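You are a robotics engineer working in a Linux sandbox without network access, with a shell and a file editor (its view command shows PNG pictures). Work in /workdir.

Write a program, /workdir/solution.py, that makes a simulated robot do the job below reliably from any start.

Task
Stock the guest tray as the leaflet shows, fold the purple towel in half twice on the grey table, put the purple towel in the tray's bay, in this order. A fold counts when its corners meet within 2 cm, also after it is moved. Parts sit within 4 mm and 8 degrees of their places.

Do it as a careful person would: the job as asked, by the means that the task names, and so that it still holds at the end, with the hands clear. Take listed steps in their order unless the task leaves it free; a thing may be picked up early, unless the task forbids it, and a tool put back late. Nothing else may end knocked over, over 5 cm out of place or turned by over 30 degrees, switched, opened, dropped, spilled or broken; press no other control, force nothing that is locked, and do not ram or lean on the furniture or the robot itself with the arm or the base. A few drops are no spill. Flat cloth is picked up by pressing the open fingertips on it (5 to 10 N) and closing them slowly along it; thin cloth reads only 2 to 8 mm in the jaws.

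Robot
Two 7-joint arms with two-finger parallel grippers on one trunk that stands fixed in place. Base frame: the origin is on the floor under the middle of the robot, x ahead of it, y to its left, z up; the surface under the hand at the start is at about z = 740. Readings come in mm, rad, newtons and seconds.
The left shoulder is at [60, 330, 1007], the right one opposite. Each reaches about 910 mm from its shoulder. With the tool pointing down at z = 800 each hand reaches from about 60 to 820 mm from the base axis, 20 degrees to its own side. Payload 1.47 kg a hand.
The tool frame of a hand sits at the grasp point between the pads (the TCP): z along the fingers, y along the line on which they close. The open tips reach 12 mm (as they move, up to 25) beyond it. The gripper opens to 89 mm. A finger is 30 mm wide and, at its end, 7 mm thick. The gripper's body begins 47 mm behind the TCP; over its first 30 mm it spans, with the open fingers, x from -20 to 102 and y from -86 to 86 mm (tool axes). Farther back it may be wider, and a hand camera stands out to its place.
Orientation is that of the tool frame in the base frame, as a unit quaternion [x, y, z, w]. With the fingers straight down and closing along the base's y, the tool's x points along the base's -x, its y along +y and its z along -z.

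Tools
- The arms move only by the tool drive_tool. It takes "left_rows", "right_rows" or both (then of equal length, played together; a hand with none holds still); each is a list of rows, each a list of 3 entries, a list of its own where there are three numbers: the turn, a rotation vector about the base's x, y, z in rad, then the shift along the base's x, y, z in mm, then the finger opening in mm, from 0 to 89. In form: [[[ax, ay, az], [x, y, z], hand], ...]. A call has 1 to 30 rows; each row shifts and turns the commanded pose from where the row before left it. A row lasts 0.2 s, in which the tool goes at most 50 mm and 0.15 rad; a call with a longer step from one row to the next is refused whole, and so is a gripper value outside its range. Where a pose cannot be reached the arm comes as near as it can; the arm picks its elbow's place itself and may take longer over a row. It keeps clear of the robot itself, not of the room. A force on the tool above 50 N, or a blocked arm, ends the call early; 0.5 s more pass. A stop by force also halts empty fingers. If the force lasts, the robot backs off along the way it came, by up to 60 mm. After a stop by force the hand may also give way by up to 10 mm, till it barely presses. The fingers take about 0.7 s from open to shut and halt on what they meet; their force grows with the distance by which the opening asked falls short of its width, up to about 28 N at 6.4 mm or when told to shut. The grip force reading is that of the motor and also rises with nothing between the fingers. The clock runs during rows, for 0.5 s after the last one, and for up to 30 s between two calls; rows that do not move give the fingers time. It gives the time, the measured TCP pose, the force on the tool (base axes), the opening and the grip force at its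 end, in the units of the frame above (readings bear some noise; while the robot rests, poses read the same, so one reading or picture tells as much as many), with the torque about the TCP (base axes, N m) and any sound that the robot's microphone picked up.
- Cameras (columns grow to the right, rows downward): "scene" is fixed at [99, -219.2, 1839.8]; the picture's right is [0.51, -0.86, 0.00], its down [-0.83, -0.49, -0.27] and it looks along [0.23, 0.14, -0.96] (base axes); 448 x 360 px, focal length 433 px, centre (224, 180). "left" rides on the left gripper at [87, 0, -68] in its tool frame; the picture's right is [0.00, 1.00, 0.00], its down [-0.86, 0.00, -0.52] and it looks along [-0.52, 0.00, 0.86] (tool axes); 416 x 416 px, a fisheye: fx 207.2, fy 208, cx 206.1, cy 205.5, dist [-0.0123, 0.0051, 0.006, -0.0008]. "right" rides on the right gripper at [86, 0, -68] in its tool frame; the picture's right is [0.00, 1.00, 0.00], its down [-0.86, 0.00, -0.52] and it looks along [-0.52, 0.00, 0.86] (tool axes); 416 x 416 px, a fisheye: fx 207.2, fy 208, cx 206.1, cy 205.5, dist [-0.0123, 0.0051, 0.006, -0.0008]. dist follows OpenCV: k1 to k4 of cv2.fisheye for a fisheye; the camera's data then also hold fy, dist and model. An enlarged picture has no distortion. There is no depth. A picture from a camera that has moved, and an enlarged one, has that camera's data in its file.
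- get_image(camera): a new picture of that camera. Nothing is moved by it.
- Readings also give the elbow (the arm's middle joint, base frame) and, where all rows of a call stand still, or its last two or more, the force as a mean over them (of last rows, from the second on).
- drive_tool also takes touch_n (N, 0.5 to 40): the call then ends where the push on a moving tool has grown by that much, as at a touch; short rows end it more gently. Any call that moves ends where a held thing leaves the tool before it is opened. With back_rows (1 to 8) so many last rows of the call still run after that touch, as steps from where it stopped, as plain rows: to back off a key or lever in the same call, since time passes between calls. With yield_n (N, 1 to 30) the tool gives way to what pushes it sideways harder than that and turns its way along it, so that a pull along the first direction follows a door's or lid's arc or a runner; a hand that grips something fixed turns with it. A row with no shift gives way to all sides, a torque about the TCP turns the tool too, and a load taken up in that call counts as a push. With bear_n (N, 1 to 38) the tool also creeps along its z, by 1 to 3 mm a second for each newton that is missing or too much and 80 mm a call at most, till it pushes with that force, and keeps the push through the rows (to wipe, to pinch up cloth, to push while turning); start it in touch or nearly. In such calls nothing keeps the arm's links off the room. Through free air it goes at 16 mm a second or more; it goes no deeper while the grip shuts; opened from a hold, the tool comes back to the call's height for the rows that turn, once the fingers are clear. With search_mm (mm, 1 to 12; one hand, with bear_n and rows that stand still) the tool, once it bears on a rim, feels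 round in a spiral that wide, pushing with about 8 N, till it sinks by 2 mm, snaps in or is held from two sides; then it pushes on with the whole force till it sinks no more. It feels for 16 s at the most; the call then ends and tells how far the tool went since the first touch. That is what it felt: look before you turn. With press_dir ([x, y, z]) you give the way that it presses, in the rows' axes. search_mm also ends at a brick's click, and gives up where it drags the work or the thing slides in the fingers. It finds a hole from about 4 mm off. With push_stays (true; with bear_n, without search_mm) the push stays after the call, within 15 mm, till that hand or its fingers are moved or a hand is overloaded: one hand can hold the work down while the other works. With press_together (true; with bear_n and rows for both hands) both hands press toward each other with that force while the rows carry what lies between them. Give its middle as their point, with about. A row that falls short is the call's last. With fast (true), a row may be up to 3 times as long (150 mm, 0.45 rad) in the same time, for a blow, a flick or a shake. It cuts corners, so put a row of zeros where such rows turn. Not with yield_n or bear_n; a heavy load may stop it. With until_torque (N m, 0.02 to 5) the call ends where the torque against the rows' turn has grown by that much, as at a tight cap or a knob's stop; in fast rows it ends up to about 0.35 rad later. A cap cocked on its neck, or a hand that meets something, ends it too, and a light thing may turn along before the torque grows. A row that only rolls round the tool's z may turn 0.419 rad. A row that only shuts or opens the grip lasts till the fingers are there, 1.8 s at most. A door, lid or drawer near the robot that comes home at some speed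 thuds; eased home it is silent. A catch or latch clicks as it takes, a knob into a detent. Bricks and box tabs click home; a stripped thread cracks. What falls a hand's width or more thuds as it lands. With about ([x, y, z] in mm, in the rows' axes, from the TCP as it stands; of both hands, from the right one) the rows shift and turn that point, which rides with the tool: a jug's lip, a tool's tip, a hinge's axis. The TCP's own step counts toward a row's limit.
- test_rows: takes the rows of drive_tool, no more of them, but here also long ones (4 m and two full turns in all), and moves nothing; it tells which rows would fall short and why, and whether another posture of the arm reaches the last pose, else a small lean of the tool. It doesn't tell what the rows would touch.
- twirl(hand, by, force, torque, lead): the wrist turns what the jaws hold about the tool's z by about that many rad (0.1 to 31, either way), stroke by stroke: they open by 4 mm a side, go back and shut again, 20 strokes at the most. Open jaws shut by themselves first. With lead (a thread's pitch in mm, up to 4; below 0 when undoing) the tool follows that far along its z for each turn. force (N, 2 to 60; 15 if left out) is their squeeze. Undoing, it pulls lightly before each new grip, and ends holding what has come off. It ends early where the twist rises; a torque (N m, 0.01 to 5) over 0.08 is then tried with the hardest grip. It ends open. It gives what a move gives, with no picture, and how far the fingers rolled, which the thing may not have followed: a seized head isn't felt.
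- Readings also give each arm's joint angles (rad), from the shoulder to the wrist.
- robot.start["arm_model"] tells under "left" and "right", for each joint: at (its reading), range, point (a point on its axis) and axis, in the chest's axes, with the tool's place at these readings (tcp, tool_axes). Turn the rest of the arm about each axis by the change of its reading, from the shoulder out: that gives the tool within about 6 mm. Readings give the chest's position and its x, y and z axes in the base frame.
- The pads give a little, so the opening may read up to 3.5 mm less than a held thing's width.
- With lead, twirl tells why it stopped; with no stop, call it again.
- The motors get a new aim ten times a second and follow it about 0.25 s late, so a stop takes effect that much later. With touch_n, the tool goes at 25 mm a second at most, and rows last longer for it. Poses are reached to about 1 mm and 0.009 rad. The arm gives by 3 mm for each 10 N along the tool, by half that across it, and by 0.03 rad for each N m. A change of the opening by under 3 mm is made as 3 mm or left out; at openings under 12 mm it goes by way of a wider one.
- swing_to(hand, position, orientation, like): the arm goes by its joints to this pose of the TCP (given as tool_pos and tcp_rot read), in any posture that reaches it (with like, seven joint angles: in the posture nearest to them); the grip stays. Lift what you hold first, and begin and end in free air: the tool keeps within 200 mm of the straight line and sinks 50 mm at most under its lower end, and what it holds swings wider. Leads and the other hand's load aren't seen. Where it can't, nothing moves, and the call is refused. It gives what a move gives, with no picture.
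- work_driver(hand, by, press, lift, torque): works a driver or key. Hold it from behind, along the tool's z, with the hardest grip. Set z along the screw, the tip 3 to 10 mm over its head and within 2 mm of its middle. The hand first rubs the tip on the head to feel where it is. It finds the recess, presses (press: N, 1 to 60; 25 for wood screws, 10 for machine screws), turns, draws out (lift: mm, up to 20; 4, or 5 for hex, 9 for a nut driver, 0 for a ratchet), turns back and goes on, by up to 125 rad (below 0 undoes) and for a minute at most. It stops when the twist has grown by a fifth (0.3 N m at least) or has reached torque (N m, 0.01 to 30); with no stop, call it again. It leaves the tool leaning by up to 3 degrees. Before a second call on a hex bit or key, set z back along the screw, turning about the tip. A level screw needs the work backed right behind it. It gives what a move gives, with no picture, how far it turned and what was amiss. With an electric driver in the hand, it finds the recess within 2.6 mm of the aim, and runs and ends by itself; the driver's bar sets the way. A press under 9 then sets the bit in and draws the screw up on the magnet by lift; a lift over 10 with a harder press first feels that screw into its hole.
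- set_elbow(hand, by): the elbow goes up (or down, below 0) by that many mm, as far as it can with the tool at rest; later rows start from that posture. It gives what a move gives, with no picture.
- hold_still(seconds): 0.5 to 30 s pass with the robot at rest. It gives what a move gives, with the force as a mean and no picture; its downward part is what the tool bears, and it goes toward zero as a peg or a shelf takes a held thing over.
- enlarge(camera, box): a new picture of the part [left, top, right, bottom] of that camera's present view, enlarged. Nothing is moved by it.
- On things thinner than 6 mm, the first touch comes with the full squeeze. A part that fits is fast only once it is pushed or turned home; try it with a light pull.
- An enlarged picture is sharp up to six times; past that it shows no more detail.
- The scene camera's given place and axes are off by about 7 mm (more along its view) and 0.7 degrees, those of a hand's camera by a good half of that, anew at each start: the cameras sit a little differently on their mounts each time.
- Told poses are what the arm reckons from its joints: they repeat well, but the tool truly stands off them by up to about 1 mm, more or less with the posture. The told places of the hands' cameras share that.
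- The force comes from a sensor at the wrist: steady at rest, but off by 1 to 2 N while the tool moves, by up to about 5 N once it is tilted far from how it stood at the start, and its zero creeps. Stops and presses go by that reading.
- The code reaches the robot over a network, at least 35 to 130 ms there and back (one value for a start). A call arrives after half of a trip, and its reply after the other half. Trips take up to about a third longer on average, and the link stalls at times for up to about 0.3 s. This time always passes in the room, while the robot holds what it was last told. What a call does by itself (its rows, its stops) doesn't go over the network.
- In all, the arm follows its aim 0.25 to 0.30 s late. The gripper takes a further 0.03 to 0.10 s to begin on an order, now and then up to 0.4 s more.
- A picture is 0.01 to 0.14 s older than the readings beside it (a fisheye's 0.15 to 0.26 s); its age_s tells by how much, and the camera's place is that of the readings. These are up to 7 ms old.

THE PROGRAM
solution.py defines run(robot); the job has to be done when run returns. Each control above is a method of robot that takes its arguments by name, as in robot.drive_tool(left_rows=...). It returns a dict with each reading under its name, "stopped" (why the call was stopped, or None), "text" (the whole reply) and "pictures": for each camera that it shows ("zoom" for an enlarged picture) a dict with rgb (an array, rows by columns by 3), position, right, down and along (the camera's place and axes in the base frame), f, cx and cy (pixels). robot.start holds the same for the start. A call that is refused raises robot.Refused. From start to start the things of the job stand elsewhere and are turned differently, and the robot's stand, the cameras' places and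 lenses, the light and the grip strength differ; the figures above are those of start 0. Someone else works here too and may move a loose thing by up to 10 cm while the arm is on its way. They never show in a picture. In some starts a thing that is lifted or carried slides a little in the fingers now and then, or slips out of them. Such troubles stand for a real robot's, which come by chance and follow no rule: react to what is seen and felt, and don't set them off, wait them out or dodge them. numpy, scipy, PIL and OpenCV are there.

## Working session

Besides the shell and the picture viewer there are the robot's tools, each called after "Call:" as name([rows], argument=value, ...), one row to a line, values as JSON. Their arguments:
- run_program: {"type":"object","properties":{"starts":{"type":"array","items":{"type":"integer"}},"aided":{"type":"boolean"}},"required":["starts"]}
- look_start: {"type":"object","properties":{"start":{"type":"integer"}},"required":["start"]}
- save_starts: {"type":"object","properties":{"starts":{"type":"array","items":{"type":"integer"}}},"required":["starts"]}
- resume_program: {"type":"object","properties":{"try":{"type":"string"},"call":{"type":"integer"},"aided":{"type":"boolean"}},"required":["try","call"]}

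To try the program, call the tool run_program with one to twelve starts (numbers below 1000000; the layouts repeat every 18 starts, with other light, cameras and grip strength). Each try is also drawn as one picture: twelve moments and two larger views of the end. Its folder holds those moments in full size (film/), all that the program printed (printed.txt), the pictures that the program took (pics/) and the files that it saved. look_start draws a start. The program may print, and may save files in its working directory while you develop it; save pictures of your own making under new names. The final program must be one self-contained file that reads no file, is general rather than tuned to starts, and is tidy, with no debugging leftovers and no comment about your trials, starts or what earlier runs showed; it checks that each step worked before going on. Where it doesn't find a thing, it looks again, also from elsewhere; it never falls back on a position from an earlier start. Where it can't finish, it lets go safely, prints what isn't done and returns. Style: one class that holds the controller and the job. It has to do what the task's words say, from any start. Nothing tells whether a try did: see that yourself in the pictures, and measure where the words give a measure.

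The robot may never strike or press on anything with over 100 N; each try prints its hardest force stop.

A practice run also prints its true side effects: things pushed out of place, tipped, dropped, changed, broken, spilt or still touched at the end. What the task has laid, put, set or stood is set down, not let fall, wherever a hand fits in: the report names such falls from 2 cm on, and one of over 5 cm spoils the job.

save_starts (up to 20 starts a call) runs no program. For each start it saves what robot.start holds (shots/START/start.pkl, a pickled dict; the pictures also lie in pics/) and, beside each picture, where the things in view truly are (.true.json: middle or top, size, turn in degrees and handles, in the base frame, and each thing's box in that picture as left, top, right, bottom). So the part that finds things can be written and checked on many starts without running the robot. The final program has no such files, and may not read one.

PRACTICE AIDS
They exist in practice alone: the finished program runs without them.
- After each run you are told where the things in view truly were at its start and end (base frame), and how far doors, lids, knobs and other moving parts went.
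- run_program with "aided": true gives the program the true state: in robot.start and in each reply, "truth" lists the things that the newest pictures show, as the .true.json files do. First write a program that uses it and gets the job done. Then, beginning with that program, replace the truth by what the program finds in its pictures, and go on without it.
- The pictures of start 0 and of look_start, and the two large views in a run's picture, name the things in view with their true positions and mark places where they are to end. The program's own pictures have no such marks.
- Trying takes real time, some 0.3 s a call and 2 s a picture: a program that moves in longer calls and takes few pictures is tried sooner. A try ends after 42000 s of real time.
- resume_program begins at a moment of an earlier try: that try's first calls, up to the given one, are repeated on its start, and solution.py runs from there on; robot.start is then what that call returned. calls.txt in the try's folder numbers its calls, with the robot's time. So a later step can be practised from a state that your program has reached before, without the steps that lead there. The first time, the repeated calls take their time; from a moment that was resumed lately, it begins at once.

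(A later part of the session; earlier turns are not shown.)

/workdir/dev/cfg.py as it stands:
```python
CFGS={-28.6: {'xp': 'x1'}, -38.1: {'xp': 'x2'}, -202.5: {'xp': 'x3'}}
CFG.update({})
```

```bash
cd /workdir; sed -n 420,700p src/f_job.py; cat src/e_cloth.py
```

```text
        self.set_grip(hand, load.width + load.slack / 2)
        self.load, self.things[load.name].pose = None, goal
        self.seated |= {load.name} if direct else set()
        self.drive({hand: [backed(self.pose(hand), 20), shifted(backed(self.pose(hand), 20), UP * 40)]}, step=15)
        return True

    def feel(self, hand):
        """Feel round for the hole on whose rim the held part bears."""
        self.reading = self.robot.drive_tool(**{hand + "_rows": self.rows({hand: [self.pose(hand)] * 2})[hand]},
                                             bear_n=8, search_mm=3, press_dir=[0, 0, -1])

    def check(self, hand, name):
        """Look at a part that was set down, and at the tray if it is to sit there."""
        self.set_grip(hand, 89)
        views = [self.look(hand, self.things[name], 25)]
        if name in self.seated:
            self.measure_tray(hand, "deck", views)
        pose = self.things[name].pose
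        tilts = [pose @ frame(UP * 4, turn(lean)) @ inverse(pose)
                 for lean in ([0, 0, 0], [0.2, 0, 0], [-0.2, 0, 0], [0, 0.15, 0], [0, -0.15, 0])]
        thing = refit_expected(name, pose, views, self.others(name), tilts)
        if thing.rating < SURE:
            raise RuntimeError(f"the {name} is not where it was set down")
        self.note(thing)

    # -------------------------------------------------------------------------------------- towel

    def look_at_towel(self):
        """Find the towel from both sides, and tell how many times it is folded."""
        for _ in range(3):
            pose = self.things["towel"].pose
            x, y = np.clip(pose[:2, 3], (340, -250), (500, 200))
            for hand, side in sorted(zip(HANDS, (1, -1)), key=lambda pair: pair[1] * (self.pose(pair[0])[1, 3] - y)):
                self.travel(hand, self.station(x, y + 105 * side, 90 * side, 935), 89, 30)
            views = [self.look(hand) for hand in HANDS]
            towel = find_towel(views, 5) or find_towel(sum(self.survey().values(), []), 5)
            if not towel:
                raise RuntimeError("the towel is not to be seen")
            shares = towel.size / (2 * SHAPES["towel"].half[:2])
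            folds = int((shares < 0.75).sum())
            towel = find_towel(views, 5 + 4 * folds) or towel
            for near, view in enumerate(views):
                side = find_towel([view], 5 + 4 * folds)
                if side and np.linalg.norm(side.corners[near] - towel.corners[near]) < 18:
                    towel.corners[near] = side.corners[near]
            if folds:
                # Its white stripe may lie along the crease, so the middle is reckoned from the near edge.
                towel.pose[:2, 3] = (towel.corners[:2].mean(0) + towel.pose[:3, 0] * SHAPES["towel"].half[0] / 2)[:2]
            self.note(towel)
            if np.linalg.norm((towel.pose - pose)[:2, 3]) < 40:
                break
        return folds

    def fold_towel(self):
        last = "it does not lie right"
        for _ in range(12):
            try:
                folds = self.look_at_towel()
                if folds == 2:
                    return
                (self.fold_left if folds else self.fold_near)()
            except self.troubles as trouble:
                last = trouble
                for hand in HANDS:
                    self.let_go(hand)
        raise RuntimeError(f"the towel is not folded: {last}")

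    def slide_towel(self, spot, layers):
        """Press lightly on the towel and slide it to a spot with more room, if there is one; tells whether it did."""
        towel, others, opening = self.things["towel"], self.others("towel"), 50 if layers == 1 else 0
        if spot is None or self.slides[layers] >= 3:
            return False
        self.slides[layers] += 1
        way = inward(towel.pose, spot[:3, 3])[:2]
        lead = way / max(15, np.abs(way).max()) * (towel.size / 2 - 60)
        point = outward(towel.pose, [*lead, min(THICKNESS[layers], 22) + fingertip(opening)])
        move = spot @ inverse(towel.pose)
        options = [(hand, pointing_down(point, yaw)) for hand in HANDS for yaw in np.arange(4) * np.pi / 2]
        hand, start = min(options, key=lambda option: 3 * (layers > 1 and option[0] == "left") + sum(
            strain(option[0], pose) + crowding(pose, opening, others) for pose in (option[1], move @ option[1])))
        self.use(hand)
        self.travel(hand, start, opening)
        self.drive({hand: [start] * 5 + [move @ start] * 2}, step=8, bear_n=4)
        self.drive({hand: [shifted(self.pose(hand), UP * 40)]}, step=20)
        towel.pose = spot
        return True

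    def make_room(self, tool, opening, layers):
        """Slide the folded towel if the right hand lacks room at a pose on it; tells whether it did."""
        return self.slide_towel(room_spot(self.things["towel"], tool, opening, self.others("towel"), self.brink), layers)

    def fingertip_place(self, hand, direction):
        """Where the fingertip is that is foremost along a direction."""
        pose, width = self.pose(hand), self.width(hand)
        return outward(pose, [0, np.sign(pose[:3, 1] @ direction) * width / 2, fingertip(width)])

    def pinch(self, grips, direction, opening, lean, layers):
        """Press on the towel with one finger, and sweep a ridge up against it with the other, along a direction.

        grips gives for each hand the first finger's place and its camera's side.
        """
        openings = [opening] * 7 + closing(opening, SQUEEZE[layers])
        paths = {hand: [pinching(at_height(place, THICKNESS[layers]), direction, side, lean, max(each, 8))
                        for each in openings] for hand, (place, side) in grips.items()}
        self.approach({hand: path[0] for hand, path in paths.items()}, opening, layers)
        self.drive(paths, openings, bear_n=7)
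        for hand in grips:
            while self.openings[hand] and self.reading[hand + "_grip_force"] < 1.2 * layers:
                self.set_grip(hand, self.openings[hand] - 3.5 if self.openings[hand] > 16 else 0)
        self.check_hold(grips, layers)

    def scoop(self, hand, place, direction, side):
        """Press on the folded towel with one finger, and sweep its corners up with the other along the table."""
        opening = CARRY["opening"]
        start = pinching(at_height(place, THICKNESS[4]), direction, side, 0.12, opening)
        self.approach({hand: start}, opening, 4)
        self.drive({hand: [start] * 10}, bear_n=CARRY["bear"], push_stays=True)
        tip = self.fingertip_place(hand, direction)
        openings = [opening] * 4 + closing(opening, 0)
        leans = np.arcsin(np.clip(tip[2] - TABLE - CARRY["over"], 8, 20) / np.maximum(openings, CARRY["until"]))
        self.drive({hand: [pinching(tip, direction, side, lean, max(each, 8)) for lean, each in zip(leans, openings)]},
                   openings, bear_n=CARRY["bear"])
        self.check_hold([hand], 4)

    def approach(self, poses, opening, layers):
        """Bring the open fingers down to the towel, and see that it still lies where it did."""
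        for hand, pose in poses.items():
            self.travel(hand, shifted(pose, UP * 50), opening)
        self.drive({hand: [pose] * 2 for hand, pose in poses.items()}, step=20)
        views = [self.look(hand) for hand in poses]
        if towel_misfit(self.things["towel"], views, THICKNESS[layers] + 5) > {1: 160, 2: 100, 4: 300}[layers]:
            raise RuntimeError("the towel has moved")

    def check_hold(self, hands, layers):
        if min(self.width(hand) for hand in hands) < HELD[layers]:
            raise RuntimeError("the towel is not between the fingers")

    def release(self, sides, direction, lean, opening, floor, comb=28):
        """Open the jaws back from their foremost fingers, above a floor, and comb the held edge over with those."""
        paths = {}
        openings = np.arange(opening, max(self.width(hand) for hand in sides) + 3, -5.5)[::-1]
        for hand, side in sides.items():
            tip = self.fingertip_place(hand, direction)
            paths[hand] = [pinching([*tip[:2], max(tip[2], TABLE + floor + (each + 7) * np.sin(lean))],
                                    direction, side, lean, each) for each in openings]
        if self.drive(paths, openings, awaited="left the tool"):
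            self.drive({hand: path[-1:] * 3 for hand, path in paths.items()}, opening, step=15)
        self.drive({hand: [shifted(path[-1], UP * up - direction * comb) for up in (2, 90)]
                    for hand, path in paths.items()}, step=20)

    def turn_over(self, ends, direction, leans, rise):
        """Lead the pinched edge in an arc to where each hand's end and camera's side are given."""
        paths = {}
        for hand, (end, side) in ends.items():
            start = backed(self.pose(hand), -fingertip(0))[:3, 3]
            paths[hand] = [pinching(start + (end - start) * (1 - np.cos(angle)) / 2 + UP * rise * np.sin(angle),
                                    direction, side, np.interp(angle, (0, np.pi), leans))
                           for angle in np.linspace(0, np.pi, 11)[1:]]
        # The last stretch is a call of its own, so that the elbows can make way for it.
        for stretch in (slice(8), slice(8, None)):
            self.drive({hand: path[stretch] for hand, path in paths.items()}, step=30)

    def fold_near(self):
        """Lay the far edge on the near one with both hands, unless room has to be made for that first."""
        towel = self.things["towel"]
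        if self.slide_towel(towel_spot(towel, self.others("towel"), self.brink), 1):
            return
        near_left, near_right, far_right, far_left = towel.corners
        ahead, left = towel.pose[:3, 0], towel.pose[:3, 1]
        self.pinch({"left": (far_left - 25 * left - 35 * ahead, -1),
                    "right": (far_right + 25 * left - 35 * ahead, 1)}, -ahead, 45, 0, 1)
        self.turn_over({"left": (at_height(near_left - (25 - FOLD["shift"] + FOLD["narrow"]) * left + 43 * ahead, 17), -1),
                        "right": (at_height(near_right + (25 + FOLD["shift"] + FOLD["narrow"]) * left + 43 * ahead, 17), 1)}, -ahead, (0, -0.1), 95)
        self.check_hold(HANDS, 1)
        self.release({"left": 1, "right": -1}, ahead, 0.1, 47, 7)
        towel.pose = shifted(towel.pose, -ahead * towel.size[0] / 4)

    def fold_left(self):
        """Lay the right edge on the left one, unless room has to be made for that first."""
        towel, hand = self.things["towel"], "right"
        near_left, near_right = towel.corners[:2]
        left = unit(near_left - near_right)
        ahead = np.cross(left, UP)
        place = near_right + 75 * ahead + FOLD["reach"] * left
        if self.make_room(pinching(at_height(place, 6), left, -1, 0.1, 60), 60, 2):
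            return
        self.use(hand)
        self.pinch({hand: (place, -1)}, left, FOLD["reach"] + 10, 0.1, 2)
        end = near_left + (75 + FOLD["ahead"]) * ahead - (FOLD["reach"] - FOLD["more"]) * left
        self.turn_over({hand: (at_height(end, 30), -1)}, left, (0.1, -0.3), 70)
        self.check_hold([hand], 2)
        self.release({hand: 1}, -left, 0.3, 68, 14)
        towel.pose = shifted(towel.pose, left * 62)

    def stow_towel(self):
        last = "it does not lie in the bay"
        for _ in range(3):
            try:
                self.carry_towel()
            except self.troubles as trouble:
                last = trouble
                self.let_go("right")
            towel = find_towel(self.inspect(), 22)
            off = np.abs(inward(self.things["tray"].pose, towel.pose[:3, 3]) - BAY)[:2] if towel else np.inf
            if np.all(off < (45, 55)):
                self.note(towel)
                return self.stock_tray() if self.seated != set(PARTS) else None
            if np.all(off < 110):
                break
            self.fold_towel()
        raise RuntimeError(f"the towel is not stowed: {last}")

    def carry_towel(self):
        """Scoop up the folded towel by its four corners, and trail it into the bay."""
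        hand, others = "right", [thing for thing in self.others("towel") if thing.name != "tray"]
        while True:
            towel = self.things["towel"]
            place, direction = towel.corners[0] + towel.pose[:3, :3] @ SCOOP, towel.pose[:3, :3] @ DIAGONAL
            if not self.make_room(pinching(at_height(place, 12), direction, -1, 0.12, 79), 79, 4):
                break
            self.look_at_towel()

        def cost(side, way):
            path, _ = laying(self.things["tray"].pose, side, way)
            poses = [pinching(at_height(place, 30), direction, side, CARRY["lean"]), *path]
            # Its spine should not hang over the bottles.
            return sum(strain(hand, pose) / 3 + crowding(pose, 55, others) for pose in poses) + 0.5 * way

        side, way = min(product((-1, 1), repeat=2), key=lambda option: cost(*option))
        self.use(hand)
        self.scoop(hand, place, direction, side)
        self.load = SimpleNamespace(name="bundle", hand=hand, hold=frame(UP * 100))
        self.drive({hand: [shifted(self.pose(hand), direction * out + UP * up) for out, up in LIFTING]}, step=20)
        self.travel(hand, raised(laying(self.things["tray"].pose, side, way)[0][0], self.load))
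        self.check_hold([hand], 4)
        self.measure_tray(hand, "tray", [], 0.42)
        path, direction = laying(self.things["tray"].pose, side, way)
        self.travel(hand, raised(path[0], self.load))
        self.drive({hand: path + path[-1:]}, step=15)
        self.load = None
        self.release({hand: side}, direction, 0.15, 55, 13, 0)


def run(robot):
    GuestTrayJob(robot).work()


# The room that the hands need between the flat towel and other things.
TOWEL_ROOM = {"board": 12, "tray": 30, "leaflet": 30}
# By the towel's number of layers: how high it may lie, and the opening that holds a ridge of it without creasing it.
THICKNESS = {1: 9, 2: 17, 4: 32}
SQUEEZE = {1: 0, 2: 12}
# The least width that the jaws read when they hold all its layers.
HELD = {1: 2.2, 2: 6.4, 4: 8.8}
FOLD = dict(reach=50, more=7, ahead=2, shift=10, narrow=3)
# The folded towel is scooped up along its diagonal, at this offset from where its four corners meet.
DIAGONAL = np.array([0.8, -0.6, 0])
SCOOP = np.array([54.0, -38, 0])
CARRY = dict(lean=0.2, opening=79, bear=9, over=2, until=60)
# How far along the diagonal and how high the fingertips go, to lift it without dragging and to lay it flat again.
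LIFTING = ((16, 27), (34, 55), (44, 150))
LAYING = ((120, 170), (105, 140), (63, 82), (22, 44), (0, 32))


def towel_lack(pose, things, brink):
    """How much room the flat towel lacks at a pose: for the fingers, the cameras and the bent left arm."""
    length, width, _ = 2 * SHAPES["towel"].half
    edges = outward(pose, along(rim(length, width, 4), 20)[0])
    cameras = outward(pose, ground_grid((0, 0), (length / 2 - 13, width / 2 + 87), 20, 70).reshape(-1, 3))
    reach = np.linalg.norm((outward(pose, [[43 - length / 2, width / 2 - 15, 0]]) - SHOULDERS["left"])[:, :2], axis=1)
    lacks = [brink + 2 - edges[:, 0], 5 - gaps(cameras, things), 312 - reach]
    lacks += [TOWEL_ROOM.get(thing.name, 30) - gaps(edges, [thing]) for thing in things]
    return np.linalg.norm(np.maximum(np.concatenate(lacks), 0), 4)


def towel_spot(towel, things, brink):
    """Where the flat towel should lie to be folded, or None if it lies well enough."""
    sides = [thing for thing in things if thing.name != "leaflet"]
    spot = min((frame((brink + 6 + towel.shape.half[0], y, TABLE)) for y in range(-300, 300, 4)),
               key=lambda pose: towel_lack(pose, sides, brink) + abs((pose - towel.pose)[1, 3]) / 40)
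    return spot if towel_lack(towel.pose, things, brink) > towel_lack(spot, things, brink) + 7 else None


def room_spot(towel, tool, opening, things, brink):
    """Where the folded towel should lie for the right hand to have room at a pose on it, or None if it has."""
    gripper = outward(tool, gripper_points(opening))
    tips = gripper[gripper[:, 2] < TABLE + 12]
    edges = outward(towel.pose, along(rim(SHAPES["towel"].half[0], towel.size[1], 4), 20)[0])

    def lack(shift):
        lacks = [9 - gaps(gripper + shift, things), 3 - gaps(edges + shift, things),
                 brink + 8 - (tips + shift)[:, 0], brink - (edges + shift)[:, 0]]
        return np.concatenate(lacks).max()

    def cost(shift):
        far = max(np.linalg.norm((towel.corners[0] + shift - SHOULDERS["right"])[:2]) - 600, 0)
        return max(lack(shift), 0) + max(lack(0.8 * shift), 0) / 2 + np.linalg.norm(shift) / 25 + far / 8

    best = min((turn(UP * angle) @ [length, 0, 0]
                for angle, length in product(np.radians(np.arange(-105, 106, 15)), range(20, 151, 15))), key=cost)
    return shifted(towel.pose, best) if lack(np.zeros(3)) > max(lack(best), 0) + 3 else None


def pinching(tip, direction, side, lean, opening=0):
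    """The tool pose that has a fingertip at a point, the other finger being behind it along a direction.

    The fingers lean into that direction, and the camera stands out to its left (side 1) or right (-1).
    """
    tool = pointing_down(tip, heading(direction) + side * np.pi / 2, np.cross(direction, UP) * lean)
    return shifted(backed(tool, fingertip(opening)), -opening / 2 * (direction * np.cos(lean) + UP * np.sin(lean)))


def closing(opening, squeeze):
    """Openings that shut the jaws slowly, down to a squeeze."""
    return [*np.arange(max(squeeze, 8) + 3.4, opening - 3, 3.4)[::-1], squeeze, squeeze]


def at_height(point, height):
    return np.array([*point[:2], TABLE + height])


def laying(tray, side, way):
    """Tool poses that trail the hanging towel into the bay, along it one way or the other, and their direction."""
    goal = tray @ frame(BAY, turn(UP * (way * np.pi / 2 + 0.07)))
    last, direction = outward(goal, SCOOP + [-79, 65, 0]), goal[:3, :3] @ DIAGONAL
    return [pinching(last + direction * out + UP * up, direction, side, CARRY["lean"], 14) for out, up in LAYING], direction
```

```bash
cd /workdir; cat src/d_find.py
```

```text
def colour_map(view, name):
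    """How much each pixel has the colour of a thing, from 0 to 1."""
    if name not in view.colours:
        hue, tolerance, saturation = COLOURS[name]
        light, a, b = np.moveaxis(view.lab, -1, 0)
        off = np.abs(wrap(np.arctan2(b, a) - np.radians(hue))) / np.radians(tolerance)
        vivid = np.hypot(a, b) / (light + 16) / saturation
        share = np.clip(2.5 - 2 * off, 0, 1) * np.clip(5 * vivid - 4.5, 0, 1) * (light > 4)
        view.colours[name] = share.astype(np.float32)
    return view.colours[name]


def mosaic(views, name, ground):
    """How much the points of a grid have the colour of a thing, as a mean over views."""
    total, count = 0, 0.2
    for view in views:
        pixels = project(view, ground)
        room = sample(view.room, pixels)
        total, count = total + room * sample(colour_map(view, name), pixels), count + room
    return total / count


def peaks(scores, count, apart):
    """Layer, row and column of the best few separate maxima in a stack of score maps."""
    best, found = scores.max(0), []
    for _ in range(count):
        row, column = np.unravel_index(best.argmax(), best.shape)
        found.append((scores[:, row, column].argmax(), row, column))
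        best[max(row - apart, 0):row + apart + 1, max(column - apart, 0):column + apart + 1] = -9
    return found


def spectra(stencils, shape):
    """Fourier transforms that slide centred stencils over a map of some shape."""
    half = stencils.shape[1] // 2
    padded = np.zeros((len(stencils), *(fft.next_fast_len(side + half + 1) for side in shape)), np.complex64)
    padded[:, :2 * half + 1, :2 * half + 1] = stencils
    return fft.fft2(np.roll(padded, (-half, -half), (1, 2))).conj()


def slide(transforms, field):
    spectrum = fft.fft2(field.astype(np.complex64), transforms.shape[1:])
    return np.array([fft.ifft2(spectrum * each)[:len(field), :field.shape[1]].real for each in transforms])


def outline_scores(points, directions, views, ground, yaws):
    """How well a level outline, at each yaw and place of a grid, meets edges that run its way."""
    cell = ground[0, 1, 0] - ground[0, 0, 0]
    size = int(np.linalg.norm(points[:, :2], axis=1).max() / cell) + 2
    stencils = np.zeros((len(yaws), 2 * size + 1, 2 * size + 1), np.complex64)
    for stencil, spin in zip(stencils, np.exp(1j * yaws)):
        places = (points[:, 0] + 1j * points[:, 1]) * spin / cell + size * (1 + 1j)
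        normals = 1j * (directions[:, 0] + 1j * directions[:, 1]) * spin
        np.add.at(stencil, (np.rint(places.imag).astype(int), np.rint(places.real).astype(int)), normals ** 2)
    transforms = spectra(stencils / len(points), ground.shape[:2])
    scores, cover = np.zeros((len(yaws), *ground.shape[:2]), np.float32), 0.7
    for view in views:
        pixels = project(view, ground)
        weight = sample(view.room, pixels) * np.clip(2.2 * unit(eye_pose(view)[:3, 3] - ground)[..., 2] - 0.9, 0, 1)
        down, across = np.gradient(sample(view.lab, pixels), axis=(0, 1))
        field = ((across + 1j * down) ** 2).sum(2)
        field = ndimage.gaussian_filter(field / (np.abs(field) + 1.2 ** 2) * weight, 0.7)
        for score, match in zip(scores, slide(transforms, field)):
            score += 0.25 * match + 0.75 * cv2.dilate(match, np.ones((5, 5), np.uint8))
        cover = cover + ndimage.uniform_filter(weight, size)
    return scores / cover.astype(np.float32)


def beside(thing, points, margin):
    """Which points lie off the ground that a level thing covers."""
    return (np.abs(inward(thing.pose, points)) > thing.shape.half + margin)[..., :2].any(-1)


def outline_guesses(name, views, zone, others):
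    """Level poses within a zone at which a flat thing's outline shows."""
    shape = SHAPES[name]
    points, directions = outline(shape, np.array([0, 0, 5000.0]))
    top = 5 if name == "soap" else points[:, 2].max()
    middle = (points.max(0) + points.min(0)) * [0.5, 0.5, 0] + UP * top
    large = name in ("tray", "board")
    yaws = np.radians(np.arange(0, 360 if name == "tray" else 180, 3 if large else 6))
    ground = ground_grid(*zone, 3 if large else 2, TABLE + top)
    if not large:
        heights = ground_height(ground.reshape(-1, 3), others).reshape(ground.shape[:2])
        ground[..., 2] += shape.half[2] + np.maximum(heights - TABLE, 7)
    scores = outline_scores(points - middle, directions, views, ground, yaws)
    if name in COLOURS:
        scores *= 0.2 + ndimage.uniform_filter(mosaic(views, name, ground), int(shape.half[1] / 2))
    for thing in others:
        if thing.name == "leaflet":
            scores *= inward(thing.pose, ground)[..., 0] < -12
        elif thing.name == "tray" and large:
            scores *= beside(thing, ground, 10)
    return [frame(ground[row, column], turn(UP * yaws[layer])) @ frame(-middle)
            for layer, row, column in peaks(scores, 3, 10)]


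def colour_guesses(name, views, zone):
    """Standing and lying poses within a zone that would fill a round thing with its colour."""
    radius = SHAPES[name].half[0]
    standing = np.mean([mosaic(views, name, ground_grid(*zone, 2, TABLE + z)) for z in (25, 45, 65, 85)], 0)
    ground = ground_grid(*zone, 2, TABLE + 4 + radius)
    flat = mosaic(views, name, ground)
    guesses = [frame([*ground[row, column, :2], TABLE + 48])
               for _, row, column in peaks(cv2.GaussianBlur(standing, (0, 0), radius / 4)[None], 2, 12)
               if standing[row, column] > 0.25]
    yaws = np.radians(np.arange(0, 180, 7.5))
    stencils = np.array([(np.abs(ground_grid((0, 0), 50, 2, 0) @ turn(UP * yaw)) < [41, radius, 1]).all(2)
                         for yaw in yaws])
    scores = slide(spectra(stencils / stencils.sum((1, 2), keepdims=True), flat.shape), flat)
    for layer, row, column in peaks(scores, 2, 25):
        if scores[layer, row, column] > 0.3:
            guesses += [frame(ground[row, column], turn(UP * yaws[layer]) @ turn([0, way * np.pi / 2, 0]))
                        for way in (-1, 1)]
    return guesses


def colour_share(thing, colour, views, others):
    """The share of a thing's visible outside that has a colour, glare and deep shade left aside."""
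    hits = count = 0
    for view in views:
        points, _ = outline(thing.shape, inward(thing.pose, eye_pose(view)[:3, 3]))
        points = outward(thing.pose, points)
        points = points[in_sight(view, points, thing, others)]
        if len(points):
            inside = project(view, 0.75 * points + 0.25 * thing.pose[:3, 3])[None]
            hits += sample(colour_map(view, colour) * view.exposed, inside).sum()
            count += sample(view.exposed, inside).sum()
    return (hits + 2) / (count + 5)


def rating(thing, views, others):
    """How well a fitted thing agrees with the views; above SURE it is taken to be there."""
    share = colour_share(thing, thing.name, views, others) if thing.name in COLOURS else 1
    if thing.name == "dish":
        share = 1 - colour_share(thing, "board", views, others)
    return thing.support * min(1, share / 0.6)


def refit(name, pose, views, others, reaches=(7, 5, 3, 2, 1.2), **options):
    """A thing fitted to the views from a first guess, with its rating."""
    thing, others = make_thing(name, pose), [other for other in others if other.name != name]
    options.setdefault("doubt", FREE_DOUBT if name in PARTS else LEVEL_DOUBT)
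    fit([thing], views, others, reaches, **options)
    thing.rating = rating(thing, views, others)
    return thing


def refit_expected(name, pose, views, others, departures, **options):
    """Like refit, for a part that is expected close to a pose but may have made one of some departures."""
    expected = refit(name, pose, views, others, (3, 2, 1.2, 1), **options)
    departed = best_of(refit(name, departure @ pose, views, others, **options) for departure in departures)
    return departed if departed.rating > 1.12 * expected.rating else expected


def ground_height(points, things):
    """The height of the table, with the board, towel or tray on it, under each of some points."""
    heights = np.full(len(points), TABLE)
    for ground in (thing for thing in things if thing.name in GROUNDS):
        blocks = ground.shape.blocks
        over = (np.abs(inward(ground.pose, points)[:, None] - blocks[:, :3]) < blocks[:, 3:6])[..., :2].all(2)
        heights += (over * (blocks[:, 2] + blocks[:, 5])).max(1)
    return heights


def levelled(name, pose, others):
    """The nearest pose in which a part rests level on the ground under its middle."""
    axis, half = pose[:3, 2], SHAPES[name].half
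    standing = abs(axis[2]) > 0.7
    rotation = turn(arc_between(axis, UP * np.sign(axis[2]) if standing else unit(axis * [1, 1, 0]))) @ pose[:3, :3]
    height = ground_height(pose[None, :3, 3], others)[0] + (half[2] if standing else half[0] - 3 * (name == "mug"))
    return frame([*pose[:2, 3], height], rotation)


def refit_resting(name, pose, views, others):
    """Like refit, but a part is tried both level and leaning, as it does over the board's edge."""
    tries = [refit(name, pose, views, others)]
    level = levelled(name, tries[0].pose, others)
    if name in FLAT:
        tries += [refit(name, level @ frame(rotation=turn(lean)), views, others)
                  for lean in ([0.22, 0, 0], [-0.22, 0, 0], [0, 0.22, 0], [0, -0.22, 0])]
    best = best_of(tries)
    resting = refit(name, level, views, others, doubt=LEVEL_DOUBT)
    if resting.rating > 0.88 * best.rating:
        return resting
    points = outward(best.pose, surface_points(best.shape.blocks, 8))
    sunk = (ground_height(points, [other for other in others if other.name != "tray"]) - points[:, 2]).max()
    best.pose = shifted(best.pose, UP * np.clip(sunk - 1, 0, 4))
    return best


def best_of(things):
    return max(things, key=lambda thing: thing.rating)


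def find(name, views, zone, others, hints=()):
    """A thing as found within a zone (middle and reach) or at one of some likely poses; see its rating."""
    if name in ROUND:
        guesses = [levelled(name, guess, others) for guess in colour_guesses(name, views, zone)]
    else:
        guesses = outline_guesses(name, views, zone, others)
    found = [refit(name, guess, views, others) for guess in guesses] or [make_thing(name, frame([*zone[0], TABLE]))]
    best = refit_resting(name, best_of(found).pose, views, others) if name in PARTS else best_of(found)
    return best_of([best, *(refit(name, hint, views, others) for hint in hints)])


def find_seats(tray, views):
    """Where the leaflet puts each part, in the tray's frame; a bottle goes into the ring of its colour."""
    def agreement(rings):
        return sum(mosaic(views, name, outward(tray.pose, circle(18, 25, *ring))[None]).mean()
                   for name, ring in zip(BOTTLES, rings))
    rings = max(permutations(RINGS), key=agreement)
    places = {**SEATS, **{name: (*ring, 48) for name, ring in zip(BOTTLES, rings)}}
    return {name: frame(place) for name, place in places.items()}


def find_leaflet(views, tray):
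    """The leaflet, from where its cream and brown paper begins behind the other things."""
    ground, yaws = ground_grid((660, -100), (140, 520), 4, TABLE + 2), np.radians(np.arange(-20, 21, 2.0))
    paper = np.maximum(mosaic(views, "cream", ground), mosaic(views, "board", ground)) * beside(tray, ground, 30)
    x, y, _ = np.moveaxis(np.array([ground_grid((0, 0), 272, 4, 0) @ turn(UP * yaw) for yaw in yaws]), -1, 0)
    stencils = 2.0 * ((x > 2) & (x < 40) & (np.abs(y) < 210)) - ((np.abs(x) < 40) & (np.abs(y) < 250))
    layer, row, column = peaks(slide(spectra(stencils, paper.shape), paper), 1, 1)[0]
    return make_thing("leaflet", frame([*ground[row, column, :2], TABLE], turn(UP * yaws[layer])))


def find_walls(views):
    """The walls beside the table, from where its grey gives way to cream on the left."""
    ground, surplus = ground_grid((500, 580), (160, 180), 4, TABLE), 0
    for view in views:
        pixels = project(view, ground)
        surplus = surplus + (sample(view.room, pixels) * (sample(colour_map(view, "cream"), pixels) - 0.6)).sum(1)
    return make_thing("walls", frame([500, ground[np.cumsum(surplus).argmin(), 0, 1], TABLE]))


def find_brink(views):
    """The x of the table's near edge, where the dark floor gives way to it."""
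    ground = ground_grid((260, -100), (120, 400), 2, TABLE)
    total, count = 0, 0.1
    for view in views:
        pixels = project(view, ground)
        room = sample(view.room, pixels)
        total, count = total + room * sample(view.lab[..., 0], pixels), count + room
    light = np.median(total / count, 0)
    rise = np.diff(light[:-10]).argmax()
    return ground[0, rise + (light[rise:] > 0.9 * light[rise + 8]).argmax(), 0]


def find_towel(views, height, yaw=None):
    """The towel with its size and corners (near left, near right, far right, far left), or None."""
    ground = ground_grid((450, -100), (300, 600), 2, TABLE + height)
    purple = cv2.morphologyEx((mosaic(views, "towel", ground) > 0.5).astype(np.uint8), cv2.MORPH_OPEN, np.ones((3, 3)))
    joined = cv2.morphologyEx(purple, cv2.MORPH_CLOSE, np.ones((23, 23)))
    borders, _ = cv2.findContours(joined, cv2.RETR_EXTERNAL, cv2.CHAIN_APPROX_NONE)
    border = max(borders, key=cv2.contourArea, default=None)
    if border is None or cv2.contourArea(border) < 800:
        return None
    points = ground[border[:, 0, 1], border[:, 0, 0]]
    yaw = wrap(4 * np.radians(cv2.minAreaRect(border)[2])) / 4 if yaw is None else yaw
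    axes = frame(rotation=turn(UP * yaw))
    local, corners = inward(axes, points), []
    for diagonal in np.array([[-1, 1, 0], [-1, -1, 0], [1, -1, 0], [1, 1, 0]]):
        corner = local[(local @ diagonal).argmax()].copy()
        inside = (corner - local) * diagonal
        for axis in (0, 1):
            edge = (inside[:, axis] < 12) & (np.abs(inside[:, 1 - axis] - 32) < 20)
            corner[axis] = local[edge, axis].mean() if edge.any() else corner[axis]
        corners.append(corner - 1.5 * diagonal)
    corners = outward(axes, corners)
    ahead = corners[2] + corners[3] - corners[0] - corners[1]
    towel = make_thing("towel", frame([*corners.mean(0)[:2], TABLE], turn(UP * heading(ahead))))
    towel.corners, towel.border = corners, points
    towel.size = np.ptp(inward(towel.pose, points), axis=0)[:2] - 4
    towel.rating = 4 * cv2.contourArea(border) / np.prod(towel.size + 4)
    return towel


def towel_misfit(towel, views, height):
    """How long a stretch shows ground just inside the towel's known border, or purple just outside it."""
    diagonals = np.sign(inward(towel.pose, towel.corners))[:, :2] @ towel.pose[:3, :2].T
    inner, outer = (along(towel.corners * [1, 1, 0] + margin * diagonals, 4)[0] + UP * TABLE for margin in (-12, 12))
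    stretch = 0
    for view in views:
        bare, purple = view.room * (colour_map(view, "towel") < 0.3), view.room * (colour_map(view, "towel") > 0.7)
        stretch += 4 * sample(bare, project(view, inner + UP * height / 3)[None]).sum()
        stretch += 4 * sample(purple, project(view, outer + [[UP * 0], [UP * height]])).min(0).sum()
    return stretch
```

```bash
cd /workdir; cat dev/debug.py; cat mk.py; cat dev/ed.py; cat build.sh
```

```text
# ---- dev only
import pickle, time, traceback, builtins
def log(*a):
    with open('out.txt','a') as f: builtins.print(*a,file=f)
np.set_printoptions(precision=1,suppress=True,linewidth=200)
NAMES={'dish':'white soap dish','rack':'bamboo soap rack','soap':'orange guest soap','mug':'blue tooth mug','green':'green guest bottle','pink':'pink guest bottle','yellow':'yellow guest bottle','tray':'bamboo guest tray','board':'toiletries board','towel':'purple towel','leaflet':'guest tray leaflet'}
def fk(m,q):
    P=np.array(m['point'],float); A=np.array(m['axis'],float)
    for i in range(7):
        r=turn(A[i]*(q[i]-m['at'][i])); P[i+1:]=(P[i+1:]-P[i])@r.T+P[i]; A[i+1:]=A[i+1:]@r.T
    return P,A
class Spy:
    elbow=wrist=0
    def __init__(s,robot): s.r=robot; s.start=robot.start; s.Refused=robot.Refused; s.calls=0; s.truth={}; s.pics=0
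    def __getattr__(s,k):
        def call(**a):
            s.calls+=1; r=getattr(s.r,k)(**a); s.last=r
            if k in('get_image','enlarge'):
                T=r.get('truth') or []; T=T['things'] if isinstance(T,dict) else T
                s.truth={t['name']:t for t in T} if k=='get_image' and a['camera']=='scene' else {**s.truth,**{t['name']:t for t in T}}
            if 'left_joint angles' in r and 'arm_model' in s.start:
                P,A=fk(s.start['arm_model']['left'],r['left_joint angles']); e=max((P[3]+150*A[3])[1],0); w=(P[5]+120*A[5])[1]
                s.elbow=max(s.elbow,e); s.wrist=max(s.wrist,w)
                if k not in('get_image','enlarge','test_rows') and ('left_rows' in a or a.get('hand')=='left'):
                    with open('joints.txt','a') as f: builtins.print('c%d t%.0f %s'%(s.calls,r['clock'],k[:5]),'tool %4d %4d %4d'%tuple(r['left_tool_pos']),'q',' '.join('%5.2f'%x for x in r['left_joint angles']),'elbow %4d %4d %4d'%tuple(r['left_elbow']),'bulge %d %d'%(e,w),(r.get('stopped') or '')[:50],file=f)
            if r.get('stopped'): log('      stop:',r['stopped'][:70])
            if k=='test_rows' and 'every row' not in r['text']: log('      test:',r['text'][:150])
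            if 'sound' in r and r['sound']: log('      sound:',r['sound'])
            return r
        return call
class Debug(GuestTrayJob):
    depth=0
    def look(s,hand,*a,**k):
        v=super().look(hand,*a,**k); r=s.robot
        pickle.dump(dict(n=r.pics,hand=hand,picture=next(iter(r.last['pictures'].values())),tool=v.tool,width=s.width(hand),correction=v.camera.correction.copy(),grey=v.camera.grey,
                         things={n:t.pose for n,t in s.things.items()},truth=dict(r.truth),clock=s.reading['clock']),open('views.pkl','ab'))
        r.pics+=1; return v
    def note(s,t):
        super().note(t); s.tell(t)
    def tell(s,t):
        T=s.robot.truth.get(NAMES.get(t.name)); e=''
        if T and t.name=='towel': e='size %s '%t.size+('err %s'%(t.corners-T['own_corners'])[:,:2].round().astype(int).tolist() if t.size[0]>260 else 'c0 err %s '%(t.corners[0]-T['own_corners'][0])[:2]+s.stack())
        elif T and t.name=='leaflet': e='err %s'%(t.pose[:2,3]-T['centre'][:2]+[96.5,0])
        elif T: e='err %s tilt %.0f/%s yaw %.1f'%((t.pose[:3,3]-T['centre'])[:3 if t.name in PARTS else 2],np.degrees(np.arccos(min(1,t.pose[2,2]))),T['tilt'],(np.degrees(heading(t.pose[:3,0]))-T['yaw']+90)%180-90 if t.name not in ROUND else 0)
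        log('    pic%d %s %s yaw %.0f r%.2f'%(s.robot.pics-1,t.name,t.pose[:3,3],np.degrees(heading(t.pose[:3,0])),t.rating),e)
        pickle.dump(dict(n=s.robot.pics-1,name=t.name,pose=t.pose),open('notes.pkl','ab'))
    def stack(s):
        T=s.robot.truth.get('purple towel')
        if not T: return ''
        c=np.array(T['own_corners']); m=np.array(T['centre']); g=m-c.mean(0); sp=np.linalg.norm((c[:,None]-c[None])[...,:2],axis=2).max()
        an=heading(g)+np.arctan2(61,86) if sp<100 else heading(c[0]-c[1])-np.pi/2; L=(c-c[0])@turn(UP*an)
        if sp>100: return 'HALF left %s right %s top %d'%((L[3]-L[0]).round(),(L[2]-L[1]).round(),T['top_z']-740)
        out=' '.join('%3d,%3d,%2d'%(*L[i,:2],c[i,2]-740) for i in(0,3,2,1))+' top %d SPREAD %.0f at %s %.0fdeg'%(T['top_z']-740,sp,c[0,:2],np.degrees(an))
        tr=s.things['tray'].pose
        if abs(inward(tr,m)[:2]).max()<140: out+=' BAY mid %s c0 %s turn %.0f'%(inward(tr,m).round(),inward(tr,c[0]).round(),np.degrees(wrap(an-heading(tr[:3,0])-np.pi/2)))
        return out
    def check_hold(s,hands,n):
        log('    hold',[(s.width(h),s.reading[h+'_grip_force'],round(s.pose(h)[2,3])) for h in hands]); super().check_hold(hands,n)
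    def peek(s,tag,h='right'):
        s.look(h); T=s.robot.truth['purple towel']; tr=s.things['towel'].pose; t=inward(tr,backed(s.pose(h),-25)[:3,3]); c=inward(tr,T['own_corners'])[[0,3,2,1]]
        log('    PEEK %-7s w%4.1f tips %4d%4d%4d |'%(tag,s.width(h),*t),' |'.join('%4d%4d%4d'%tuple(x.round()) for x in c),'| mid',inward(tr,T['centre']).round(),'top %d'%(T['top_z']-740))
    def pinch(s,grips,*a):
        super().pinch(grips,*a)
    def scoop(s,h,place,u,side):
        s.peek('before'); log('   scoop side',side); d=s.drive
        def dr(p,*a,**k):
            r=d(p,*a,**k)
            if 'bear_n' in k: log('    BEAR first %.1f second %.1f lean %.2f'%(s.fingertip_place(h,u)[2]-740,s.fingertip_place(h,-u)[2]-740,np.linalg.norm(posture(h,s.pose(h))[0])),s.reading[h+'_ft_force'],s.reading[h+'_grip_force'])
            return r
        s.drive=dr
        try: super().scoop(h,place,u,side)
        finally: del s.drive
        s.peek('pinched')
    def final(s):
        s.travel('right',s.station(*np.clip(s.things['tray'].pose[:2,3],(340,-520),(480,0)),0,935),89); s.look('right'); log('FINAL',s.stack())
    def slide_towel(s,spot,n):
        if spot is not None: log('    SLIDE',n,(spot-s.things['towel'].pose)[:2,3])
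        return super().slide_towel(spot,n)
    def release(s,sides,*a):
        if len(a)==5: s.bpeek('down'); log('   side',sides)
        super().release(sides,*a)
        if len(a)==5: s.bpeek('free')
    def quick(s):
        T=s.robot.start['truth']; T={t['name']:t for t in (T['things'] if isinstance(T,dict) else T)}
        s.swing("right", pointing_down((400, -380, 1000), 0)); s.swing("left", pointing_down((400, 290, 1000), -np.pi / 2)); s.note(find_walls([s.look("left")]))
        views=s.survey(); T.update(s.robot.truth)
        for h in HANDS: calibrate_on_fingers(views[h])
        for n in('tray','board'): s.things[n]=make_thing(n,frame([*T[NAMES[n]]['centre'][:2],TABLE],turn(UP*np.radians(T[NAMES[n]]['yaw']))))
        for n in ROUND: s.things[n]=make_thing(n,frame(T[NAMES[n]]['centre'])) if T[NAMES[n]]['centre'][2]>775 else make_thing(n,frame([500,900,700]))
        s.things['leaflet']=make_thing('leaflet',frame(np.r_[T[NAMES['leaflet']]['centre'][:2],TABLE]-[96.5,0,0])); s.brink=T['grey table']['top'][0]-415
        fit([s.things['tray']],views['right'],[],(3,2,1.5,1),LEVEL_DOUBT,camera=s.cameras['right'])
        R={n:s.things.pop(n) for n in ROUND}; s.note(find_towel(views['left']+views['right'],6)); s.fold_towel(); s.things.update(R); s.carry_towel()
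    def stock_tray(s):
        if not CFG.get('towel'): super().stock_tray()
    def lower(s,goal,entry,direct):
        if direct and CFG.get('offset') and s.load.name in('dish',*ROUND) and s.load.name not in CFG: CFG[s.load.name]=1; goal=shifted(goal,goal[:3,1]*CFG['offset'])
        return super().lower(goal,entry,direct)
    def feel(s,h):
        p=s.pose(h); super().feel(h); log('    FEEL',(s.pose(h)-p)[:3,3],s.reading['stopped'],s.reading['text'][:300].replace('\n',' '))
    def measure_tray(s,h,*a):
        if s.load and s.load.name=='bundle': s.bpeek('hang')
        super().measure_tray(h,*a)
    def inspect(s):
        if CFG.get('towel'): s.seated=set(PARTS); return s.look_around('right',s.things['tray'].pose[:3,3])
        v=super().inspect()
        for n in('soap',*ROUND):
            t=refit_expected(n,s.seat(n),v,s.others(n),[np.eye(4)]); log('    inspect',n,'r%.2f'%t.rating,misfit(n,t.pose,s.seat(n))*[1,1,57.3])
        return v
    def prepare(s):
        super().prepare()
        for n in('tray','board'): s.tell(s.things[n])
        for h in HANDS: log('   cam',h,s.cameras[h].correction[:3,3],1e3*Rotation.from_matrix(s.cameras[h].correction[:3,:3]).as_rotvec())
    def plan(s,*a):
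        p=super().plan(*a)
        if p: log('   plan',p.name,p.hand,'direct' if p.direct else p.goal[:3,3],'cost %.1f w%.0f/%.0f'%(p.cost,p.width,p.slack),'lean/swivel',np.array([[np.linalg.norm(posture(p.hand,q)[0]),posture(p.hand,q)[1]] for q in(p.take,p.put)]).ravel())
        return p
    def set_grip(s,h,o):
        super().set_grip(h,o); log('    grip %.0f -> %.1f %.0fN'%(o,s.width(h),s.reading[h+'_grip_force']),s.pose(h)[:3,3],'F',s.reading[h+'_ft_force'])
    def measure_load(s,*a):
        old=s.load.hold; super().measure_load(*a)
        log('    hold change',(s.load.hold-old)[:3,3],np.degrees(turn_between(old,s.load.hold)))
    def drive(s,paths,*a,**k):
        r=super().drive(paths,*a,**k)
        if 'touch_n' in k or k.get('step')==10:
            for h,p in paths.items(): log('    ','touch' if 'touch_n' in k else 'servo',r,(s.pose(h)-p[-1])[:3,3],1e3*turn_between(p[-1],s.pose(h)),'F',s.reading[h+'_ft_force'])
        return r
    def check(s,h,n):
        super().check(h,n); log('    misfit',misfit(n,s.things[n].pose,s.seat(n))*[1,1,57.3],n in s.seated)
def bpeek(s,tag):
    h='right'; s.look(h); T=s.robot.truth['purple towel']; tr=s.things['tray'].pose@frame(BAY,turn(UP*np.pi/2)); c=inward(tr,T['own_corners'])[[0,3,2,1]]
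    if c[0,1]*0+(c[:,0].mean()-inward(tr,T['centre'])[0])>0 and not hasattr(s,'flip'): s.flip=True
    s.flip=getattr(s,'flip',False)
    if s.flip: tr=tr@frame(rotation=turn(UP*np.pi)); c=inward(tr,T['own_corners'])[[0,3,2,1]]
    t=inward(tr,backed(s.pose(h),-fingertip(s.width(h)))[:3,3]); sp=np.linalg.norm((c[:,None]-c[None])[...,:2],axis=2).max()
    log('    PEEK %-7s w%4.1f F%5.1f tips %4d%4d%4d |'%(tag,s.width(h),s.reading[h+'_ft_force'][2],*t),' |'.join('%4d%4d%4d'%tuple(x.round()) for x in c),'| mid',inward(tr,T['centre']).round(),'top %d S%.0f'%(T['top_z']-747,sp))
Debug.bpeek=bpeek

def traced(name):
    f=getattr(Debug,name)
    def g(s,*a,**k):
        log('%s%s %s [t%.0f c%d cpu%.0f]'%(' '*s.depth,name,' '.join(str(x) for x in a if isinstance(x,(str,bool,int))),s.reading['clock'],s.robot.calls,time.process_time())); s.depth+=1
        try: return f(s,*a,**k)
        except Exception as e:
            if not hasattr(e,'told'): e.told=1; log('  !! TROUBLE',repr(e)[:200])
            raise
        finally: s.depth-=1
    setattr(Debug,name,g)
for name in 'prepare stock pick put search let_go swing feel fold_towel stow_towel arrange_towel inspect fold_near fold_left carry_towel pinch release look_at_towel'.split():
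    if hasattr(Debug,name): traced(name)
CFG={}
_tm=towel_misfit
def towel_misfit(*a):
    r=_tm(*a); log('    stretch %.0f'%r); return r
def run(robot):
    if 'state' not in CFG: CFG.update(CFGS.get(round(float(robot.start['pictures']['scene']['position'][0]+robot.start['pictures']['scene']['position'][1]),1),{}))
    CARRY.update(CFG.get('carry',{})); SQUEEZE[2]=CFG.get('squeeze',SQUEEZE[2]); FOLD.update(CFG.get('fold',{})); log('CFG',{k:v for k,v in CFG.items() if k!='state'})
    job=Debug(Spy(robot))
    try:
        if 'state' in CFG:
            import base64; S=pickle.loads(base64.b64decode(CFG['state'])); job.things={n:make_thing(n,p) for n,p in S['things'].items()}; job.brink=S['brink']
            for h in HANDS: job.cameras[h].correction,job.cameras[h].grey=S[h]
            job.seats={n:inverse(S['things']['tray'])@S['things'][n] for n in PARTS if n in S['things']}; job.seated=set(job.seats)
            for name in CFG['steps']: getattr(job,name)()
        elif CFG.get('xp'): getattr(job,CFG['xp'])()
        elif CFG.get('towel'): job.quick()
        else: job.work()
    except Exception: log(traceback.format_exc()); builtins.print('CRASH')
    log('END t%.0f calls %d pics %d cpu %.0f'%(job.reading['clock'],job.robot.calls,job.robot.pics,time.process_time()),'left bulges %.0f %.0f'%(job.robot.elbow,job.robot.wrist))
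import pickle,subprocess
def mk(cfgs={},default={},extra=[]):
    D={}
    for n,c in cfgs.items():
        p=pickle.load(open('/workdir/shots/%d/start.pkl'%n,'rb'))['pictures']['scene']['position']; k=round(float(p[0]+p[1]),1); assert k not in D; D[k]=c
    open('/workdir/dev/cfg.py','w').write('CFGS=%r\nCFG.update(%r)\n'%(D,default))
    subprocess.run(['/workdir/build.sh','dev/debug.py',*extra,'dev/cfg.py']); print(list(cfgs))

def res(run,before,steps,**cfg):
    """dev build that goes on from the last call before a traced step of an earlier try"""
    import re,base64
    L=open('/workdir/runs/%s/out.txt'%run).read().split('\n'); i=[k for k,l in enumerate(L) if l.strip().startswith(before)][0]
    call=int(re.search(r' c(\d+) ',L[i]).group(1)); n=[int(re.search(r'pic(\d+)',l).group(1)) for l in L[:i] if re.search(r'pic\d',l)][-1]
    f=open('/workdir/runs/%s/views.pkl'%run,'rb'); D=[pickle.load(f) for _ in range(n+2)]
    S=dict(things=D[-1]['things'],brink=230 if D[-1]['things']['leaflet'][0,3]<640 else 280,**{d['hand']:(d['correction'],d['grey']) for d in D})
    cfg=dict(cfg,steps=steps,towel=1,state=base64.b64encode(pickle.dumps(S,2)).decode())
    open('/workdir/dev/cfg.py','w').write('CFGS={}\nCFG.update(%r)\n'%cfg)
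    subprocess.run(['/workdir/build.sh','dev/debug.py','dev/cfg.py'],stdout=subprocess.DEVNULL); print('call',call)

def xp(run,call,code,**cfg):
    """dev build that runs some code from a call of an earlier try on"""
    import base64,textwrap
    n=sum(1 for l in open('/workdir/runs/%s/calls.txt'%run) if l.split()[0].isdigit() and int(l.split()[0])<=call and l.split()[-1] in('get_image','enlarge'))
    f=open('/workdir/runs/%s/views.pkl'%run,'rb'); D=[pickle.load(f) for _ in range(n)]
    S=dict(things=D[-1]['things'],brink=230 if D[-1]['things']['leaflet'][0,3]<640 else 280,**{d['hand']:(d['correction'],d['grey']) for d in D})
    cfg=dict(cfg,steps=['xp'],towel=1,watch=1,state=base64.b64encode(pickle.dumps(S,2)).decode())
    open('/workdir/dev/cfg.py','w').write('CFGS={}\nCFG.update(%r)\ndef xp(s):\n    s.openings={h:(0.0 if s.width(h)<22 else s.width(h)) for h in HANDS}; T=s.things["towel"]; ahead,left=T.pose[:3,0],T.pose[:3,1]; h="right"\n%s\nDebug.xp=xp\n'%(cfg,textwrap.indent(textwrap.dedent(code),'    ')))
    subprocess.run(['/workdir/build.sh','dev/debug.py','dev/xb.py','dev/cfg.py'],stdout=subprocess.DEVNULL)
def sub(f,a,b):
    s=open(f).read(); assert s.count(a)==1,(f,a,s.count(a)); open(f,'w').write(s.replace(a,b))
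def between(f,a,b,new):
    s=open(f).read(); i=s.index(a); j=s.index(b,i); open(f,'w').write(s[:i]+new+s[j:])
A,B,C,D,P,E,F=['/workdir/src/'+n+'.py' for n in 'a_geometry b_models c_vision d_find d_plan e_cloth f_job'.split()]
#!/bin/bash
# build.sh [extra files]: joins the sources (and dev extras) into solution.py
cd /workdir; cat src/[a-f]_*.py "$@" > solution.py; python3 -m py_compile solution.py && wc -l solution.py
```

```bash
cd /workdir; cat dev/arm.py; echo ------; cat dev/t34.py; echo -----; cat dev/t33.py; ls -t dev | head -12
```

```text
import pickle,numpy as np,glob
exec(''.join(open(f).read() for f in sorted(glob.glob('/workdir/src/[a-e]_*.py'))))
np.set_printoptions(precision=2,suppress=True,linewidth=200)
M=pickle.load(open('/workdir/shots/3/start.pkl','rb'))['arm_model']
def rot(a,t):
    K=np.array([[0,-a[2],a[1]],[a[2],0,-a[0]],[-a[1],a[0],0]]); return np.eye(3)+np.sin(t)*K+(1-np.cos(t))*K@K
def fk(q,m=M['left']):
    P=np.array(m['point']+[m['tcp']],float); A=np.array(m['axis'],float); A/=np.linalg.norm(A,axis=1)[:,None]; R=np.array(m['tool_axes']).T
    for i in range(7):
        r=rot(A[i],q[i]-m['at'][i]); P[i+1:]=(P[i+1:]-P[i])@r.T+P[i]; A[i+1:]=A[i+1:]@r.T; R=r@R
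    P=P+[0,0,1007]; return frame(P[7],R),P,A
def jac(q):
    T,P,A=fk(q); return T,np.r_[np.cross(A,P[7]-P[:7]).T/1000,A.T]
def step(q,goal,like=None,n=3):
    for _ in range(n):
        T,J=jac(q); e=np.r_[(goal-T)[:3,3]/1000,turn_between(T,goal)]; Ji=J.T@np.linalg.inv(J@J.T+1e-5*np.eye(6)); d=Ji@e
        if like is not None: d+=0.5*(np.eye(7)-Ji@J)@(like-q)
        q=q+d*min(1,0.4/np.abs(d).max())
    return q
def info(q):
    T,P,A=fk(q); arm=turn(UP*bearing('left',backed(T,250)[:3,3]))
    return P[3],(P[3]+150*A[3])[1],(P[5]+120*A[5])[1],(SHOULDERS['left']-P[3])@arm[:,1]
def drive(q,poses):
    worst=0
    for p in poses:
        T=fk(q)[0]; w=turn_between(T,p); d=(p-T)[:3,3]; n=1+int(max(np.linalg.norm(w)/.12,np.linalg.norm(d)/25))
        for k in range(1,n+1):
            q=step(q,frame(T[:3,3]+d*k/n,turn(w*k/n)@T[:3,:3]),n=2); worst=max(worst,info(q)[1])
    return q,worst
def at(x,y,z,sw): return pointing_down((x,y,z),bearing('left',np.array([x,y,z]))+sw)
------
exec(open('/workdir/dev/t32.py').read().split('def run')[0])
for s in(0,.45,.55):
  for wall in(468,664):
    st=lambda x,y,a,z: pointing_down((x,min(y,wall-130),z),np.radians(a))
    q,_=swing(np.zeros(7),st(*SURVEY['left'][0],935),s); print('survey',s,wall)
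    for x in SURVEY['left']:
        q,w=drive(q,glide('left',fk(q)[0],st(*x,935),3)); print('  ',q,np.r_[info(q)].round(),round(w))
  for far,near in(((580,150),(320,150)),((540,100),(280,100)),((580,40),(320,40))):
    a=pinching(np.r_[far,749],-np.eye(3)[0],-1,0,45); q,_=swing(np.zeros(7),shifted(a,UP*140),s); q,w=drive(q,[a]); print('fold',q,np.r_[info(q)].round(),round(w))
    S,E=np.r_[far,745.],np.r_[near,757.]
    q,w=drive(q,[pinching(S+(E-S)*(1-np.cos(t))/2+UP*95*np.sin(t),-np.eye(3)[0],-1,-.1*t/np.pi) for t in np.linspace(0,np.pi,11)[1:]]); print('    ',q,np.r_[info(q)].round(),round(w))
-----
exec(open('/workdir/dev/t32.py').read().split('def run')[0])
G=gripper_points(50)
def run(a):
    seed,s=a; r=np.random.default_rng(seed); wall=r.choice([468,516,564,612,664]); park=pointing_down((300,min(480,wall-130),1040),np.radians(60))
    q,_=swing(np.zeros(7),park,s); out=[]
    def lean(p): v=r.normal(size=3)*[1,1,0]*r.choice([0,0,.2]); return frame(p[:3,3],turn(v)@p[:3,:3])
    for k in range(6):
        seq=[lean(at(r.uniform(270,530),r.uniform(150,wall-110),800,r.uniform(-2.5,2.5))),lean(at(r.uniform(330,500),r.uniform(-130,150),800,r.uniform(-2.5,2.5))),park] if k<5 else [pointing_down((r.uniform(340,500),r.uniform(50,200),935),np.pi/2),park]
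        for g in seq:
            if not np.isfinite(strain('left',g)): continue
            a=shifted(raised(fk(q)[0]),UP*30); b=shifted(raised(g),UP*30)
            q,w=drive(q,[a]); q2,w2=swing(q,b,s); Q=[q+(q2-q)*t for t in np.linspace(0,1,15)]; T=[fk(x)[0] for x in Q]
            pts=np.array([outward(t,G) for t in T]); wr=np.array([info(x)[2] for x in Q]); tk=info(q2)[3]
            lf=make_thing('leaflet',frame([615,-20,740]))
            q,w3=drive(q2,[g]); out.append([max(w,w2,w3),tk,pts[...,2].min()-CLEAR,pts[...,1].max()-pts[[0,-1],:,1].max(),wr.max()-wr[[0,-1]].max(),wr.max()-wall,pts[...,1].max()-wall,gaps(pts.reshape(-1,3),[lf]).min(),np.abs(fk(q2)[0]-b).max(),*q])
    return np.array(out)
if __name__=='__main__':
  with Pool(2) as p:
    for s in(.3,.45):
        O=np.concatenate(p.map(run,[(i,s) for i in range(24)])); print(s)
        for i,n in enumerate('bulge tuck low ygrow wristgrow wristwall gripwall leaflet err q1 q2 q3 q4 q5 q6 q7'.split()): print('  ',n,np.percentile(O[:,i],[0,1,10,50,90,99,100]).round(2))
t39.py
t38.py
t37.py
t36.py
t35.py
mf.py
t34.py
t33.py
t32.py
t31.py
arm.py
cfg.py
```

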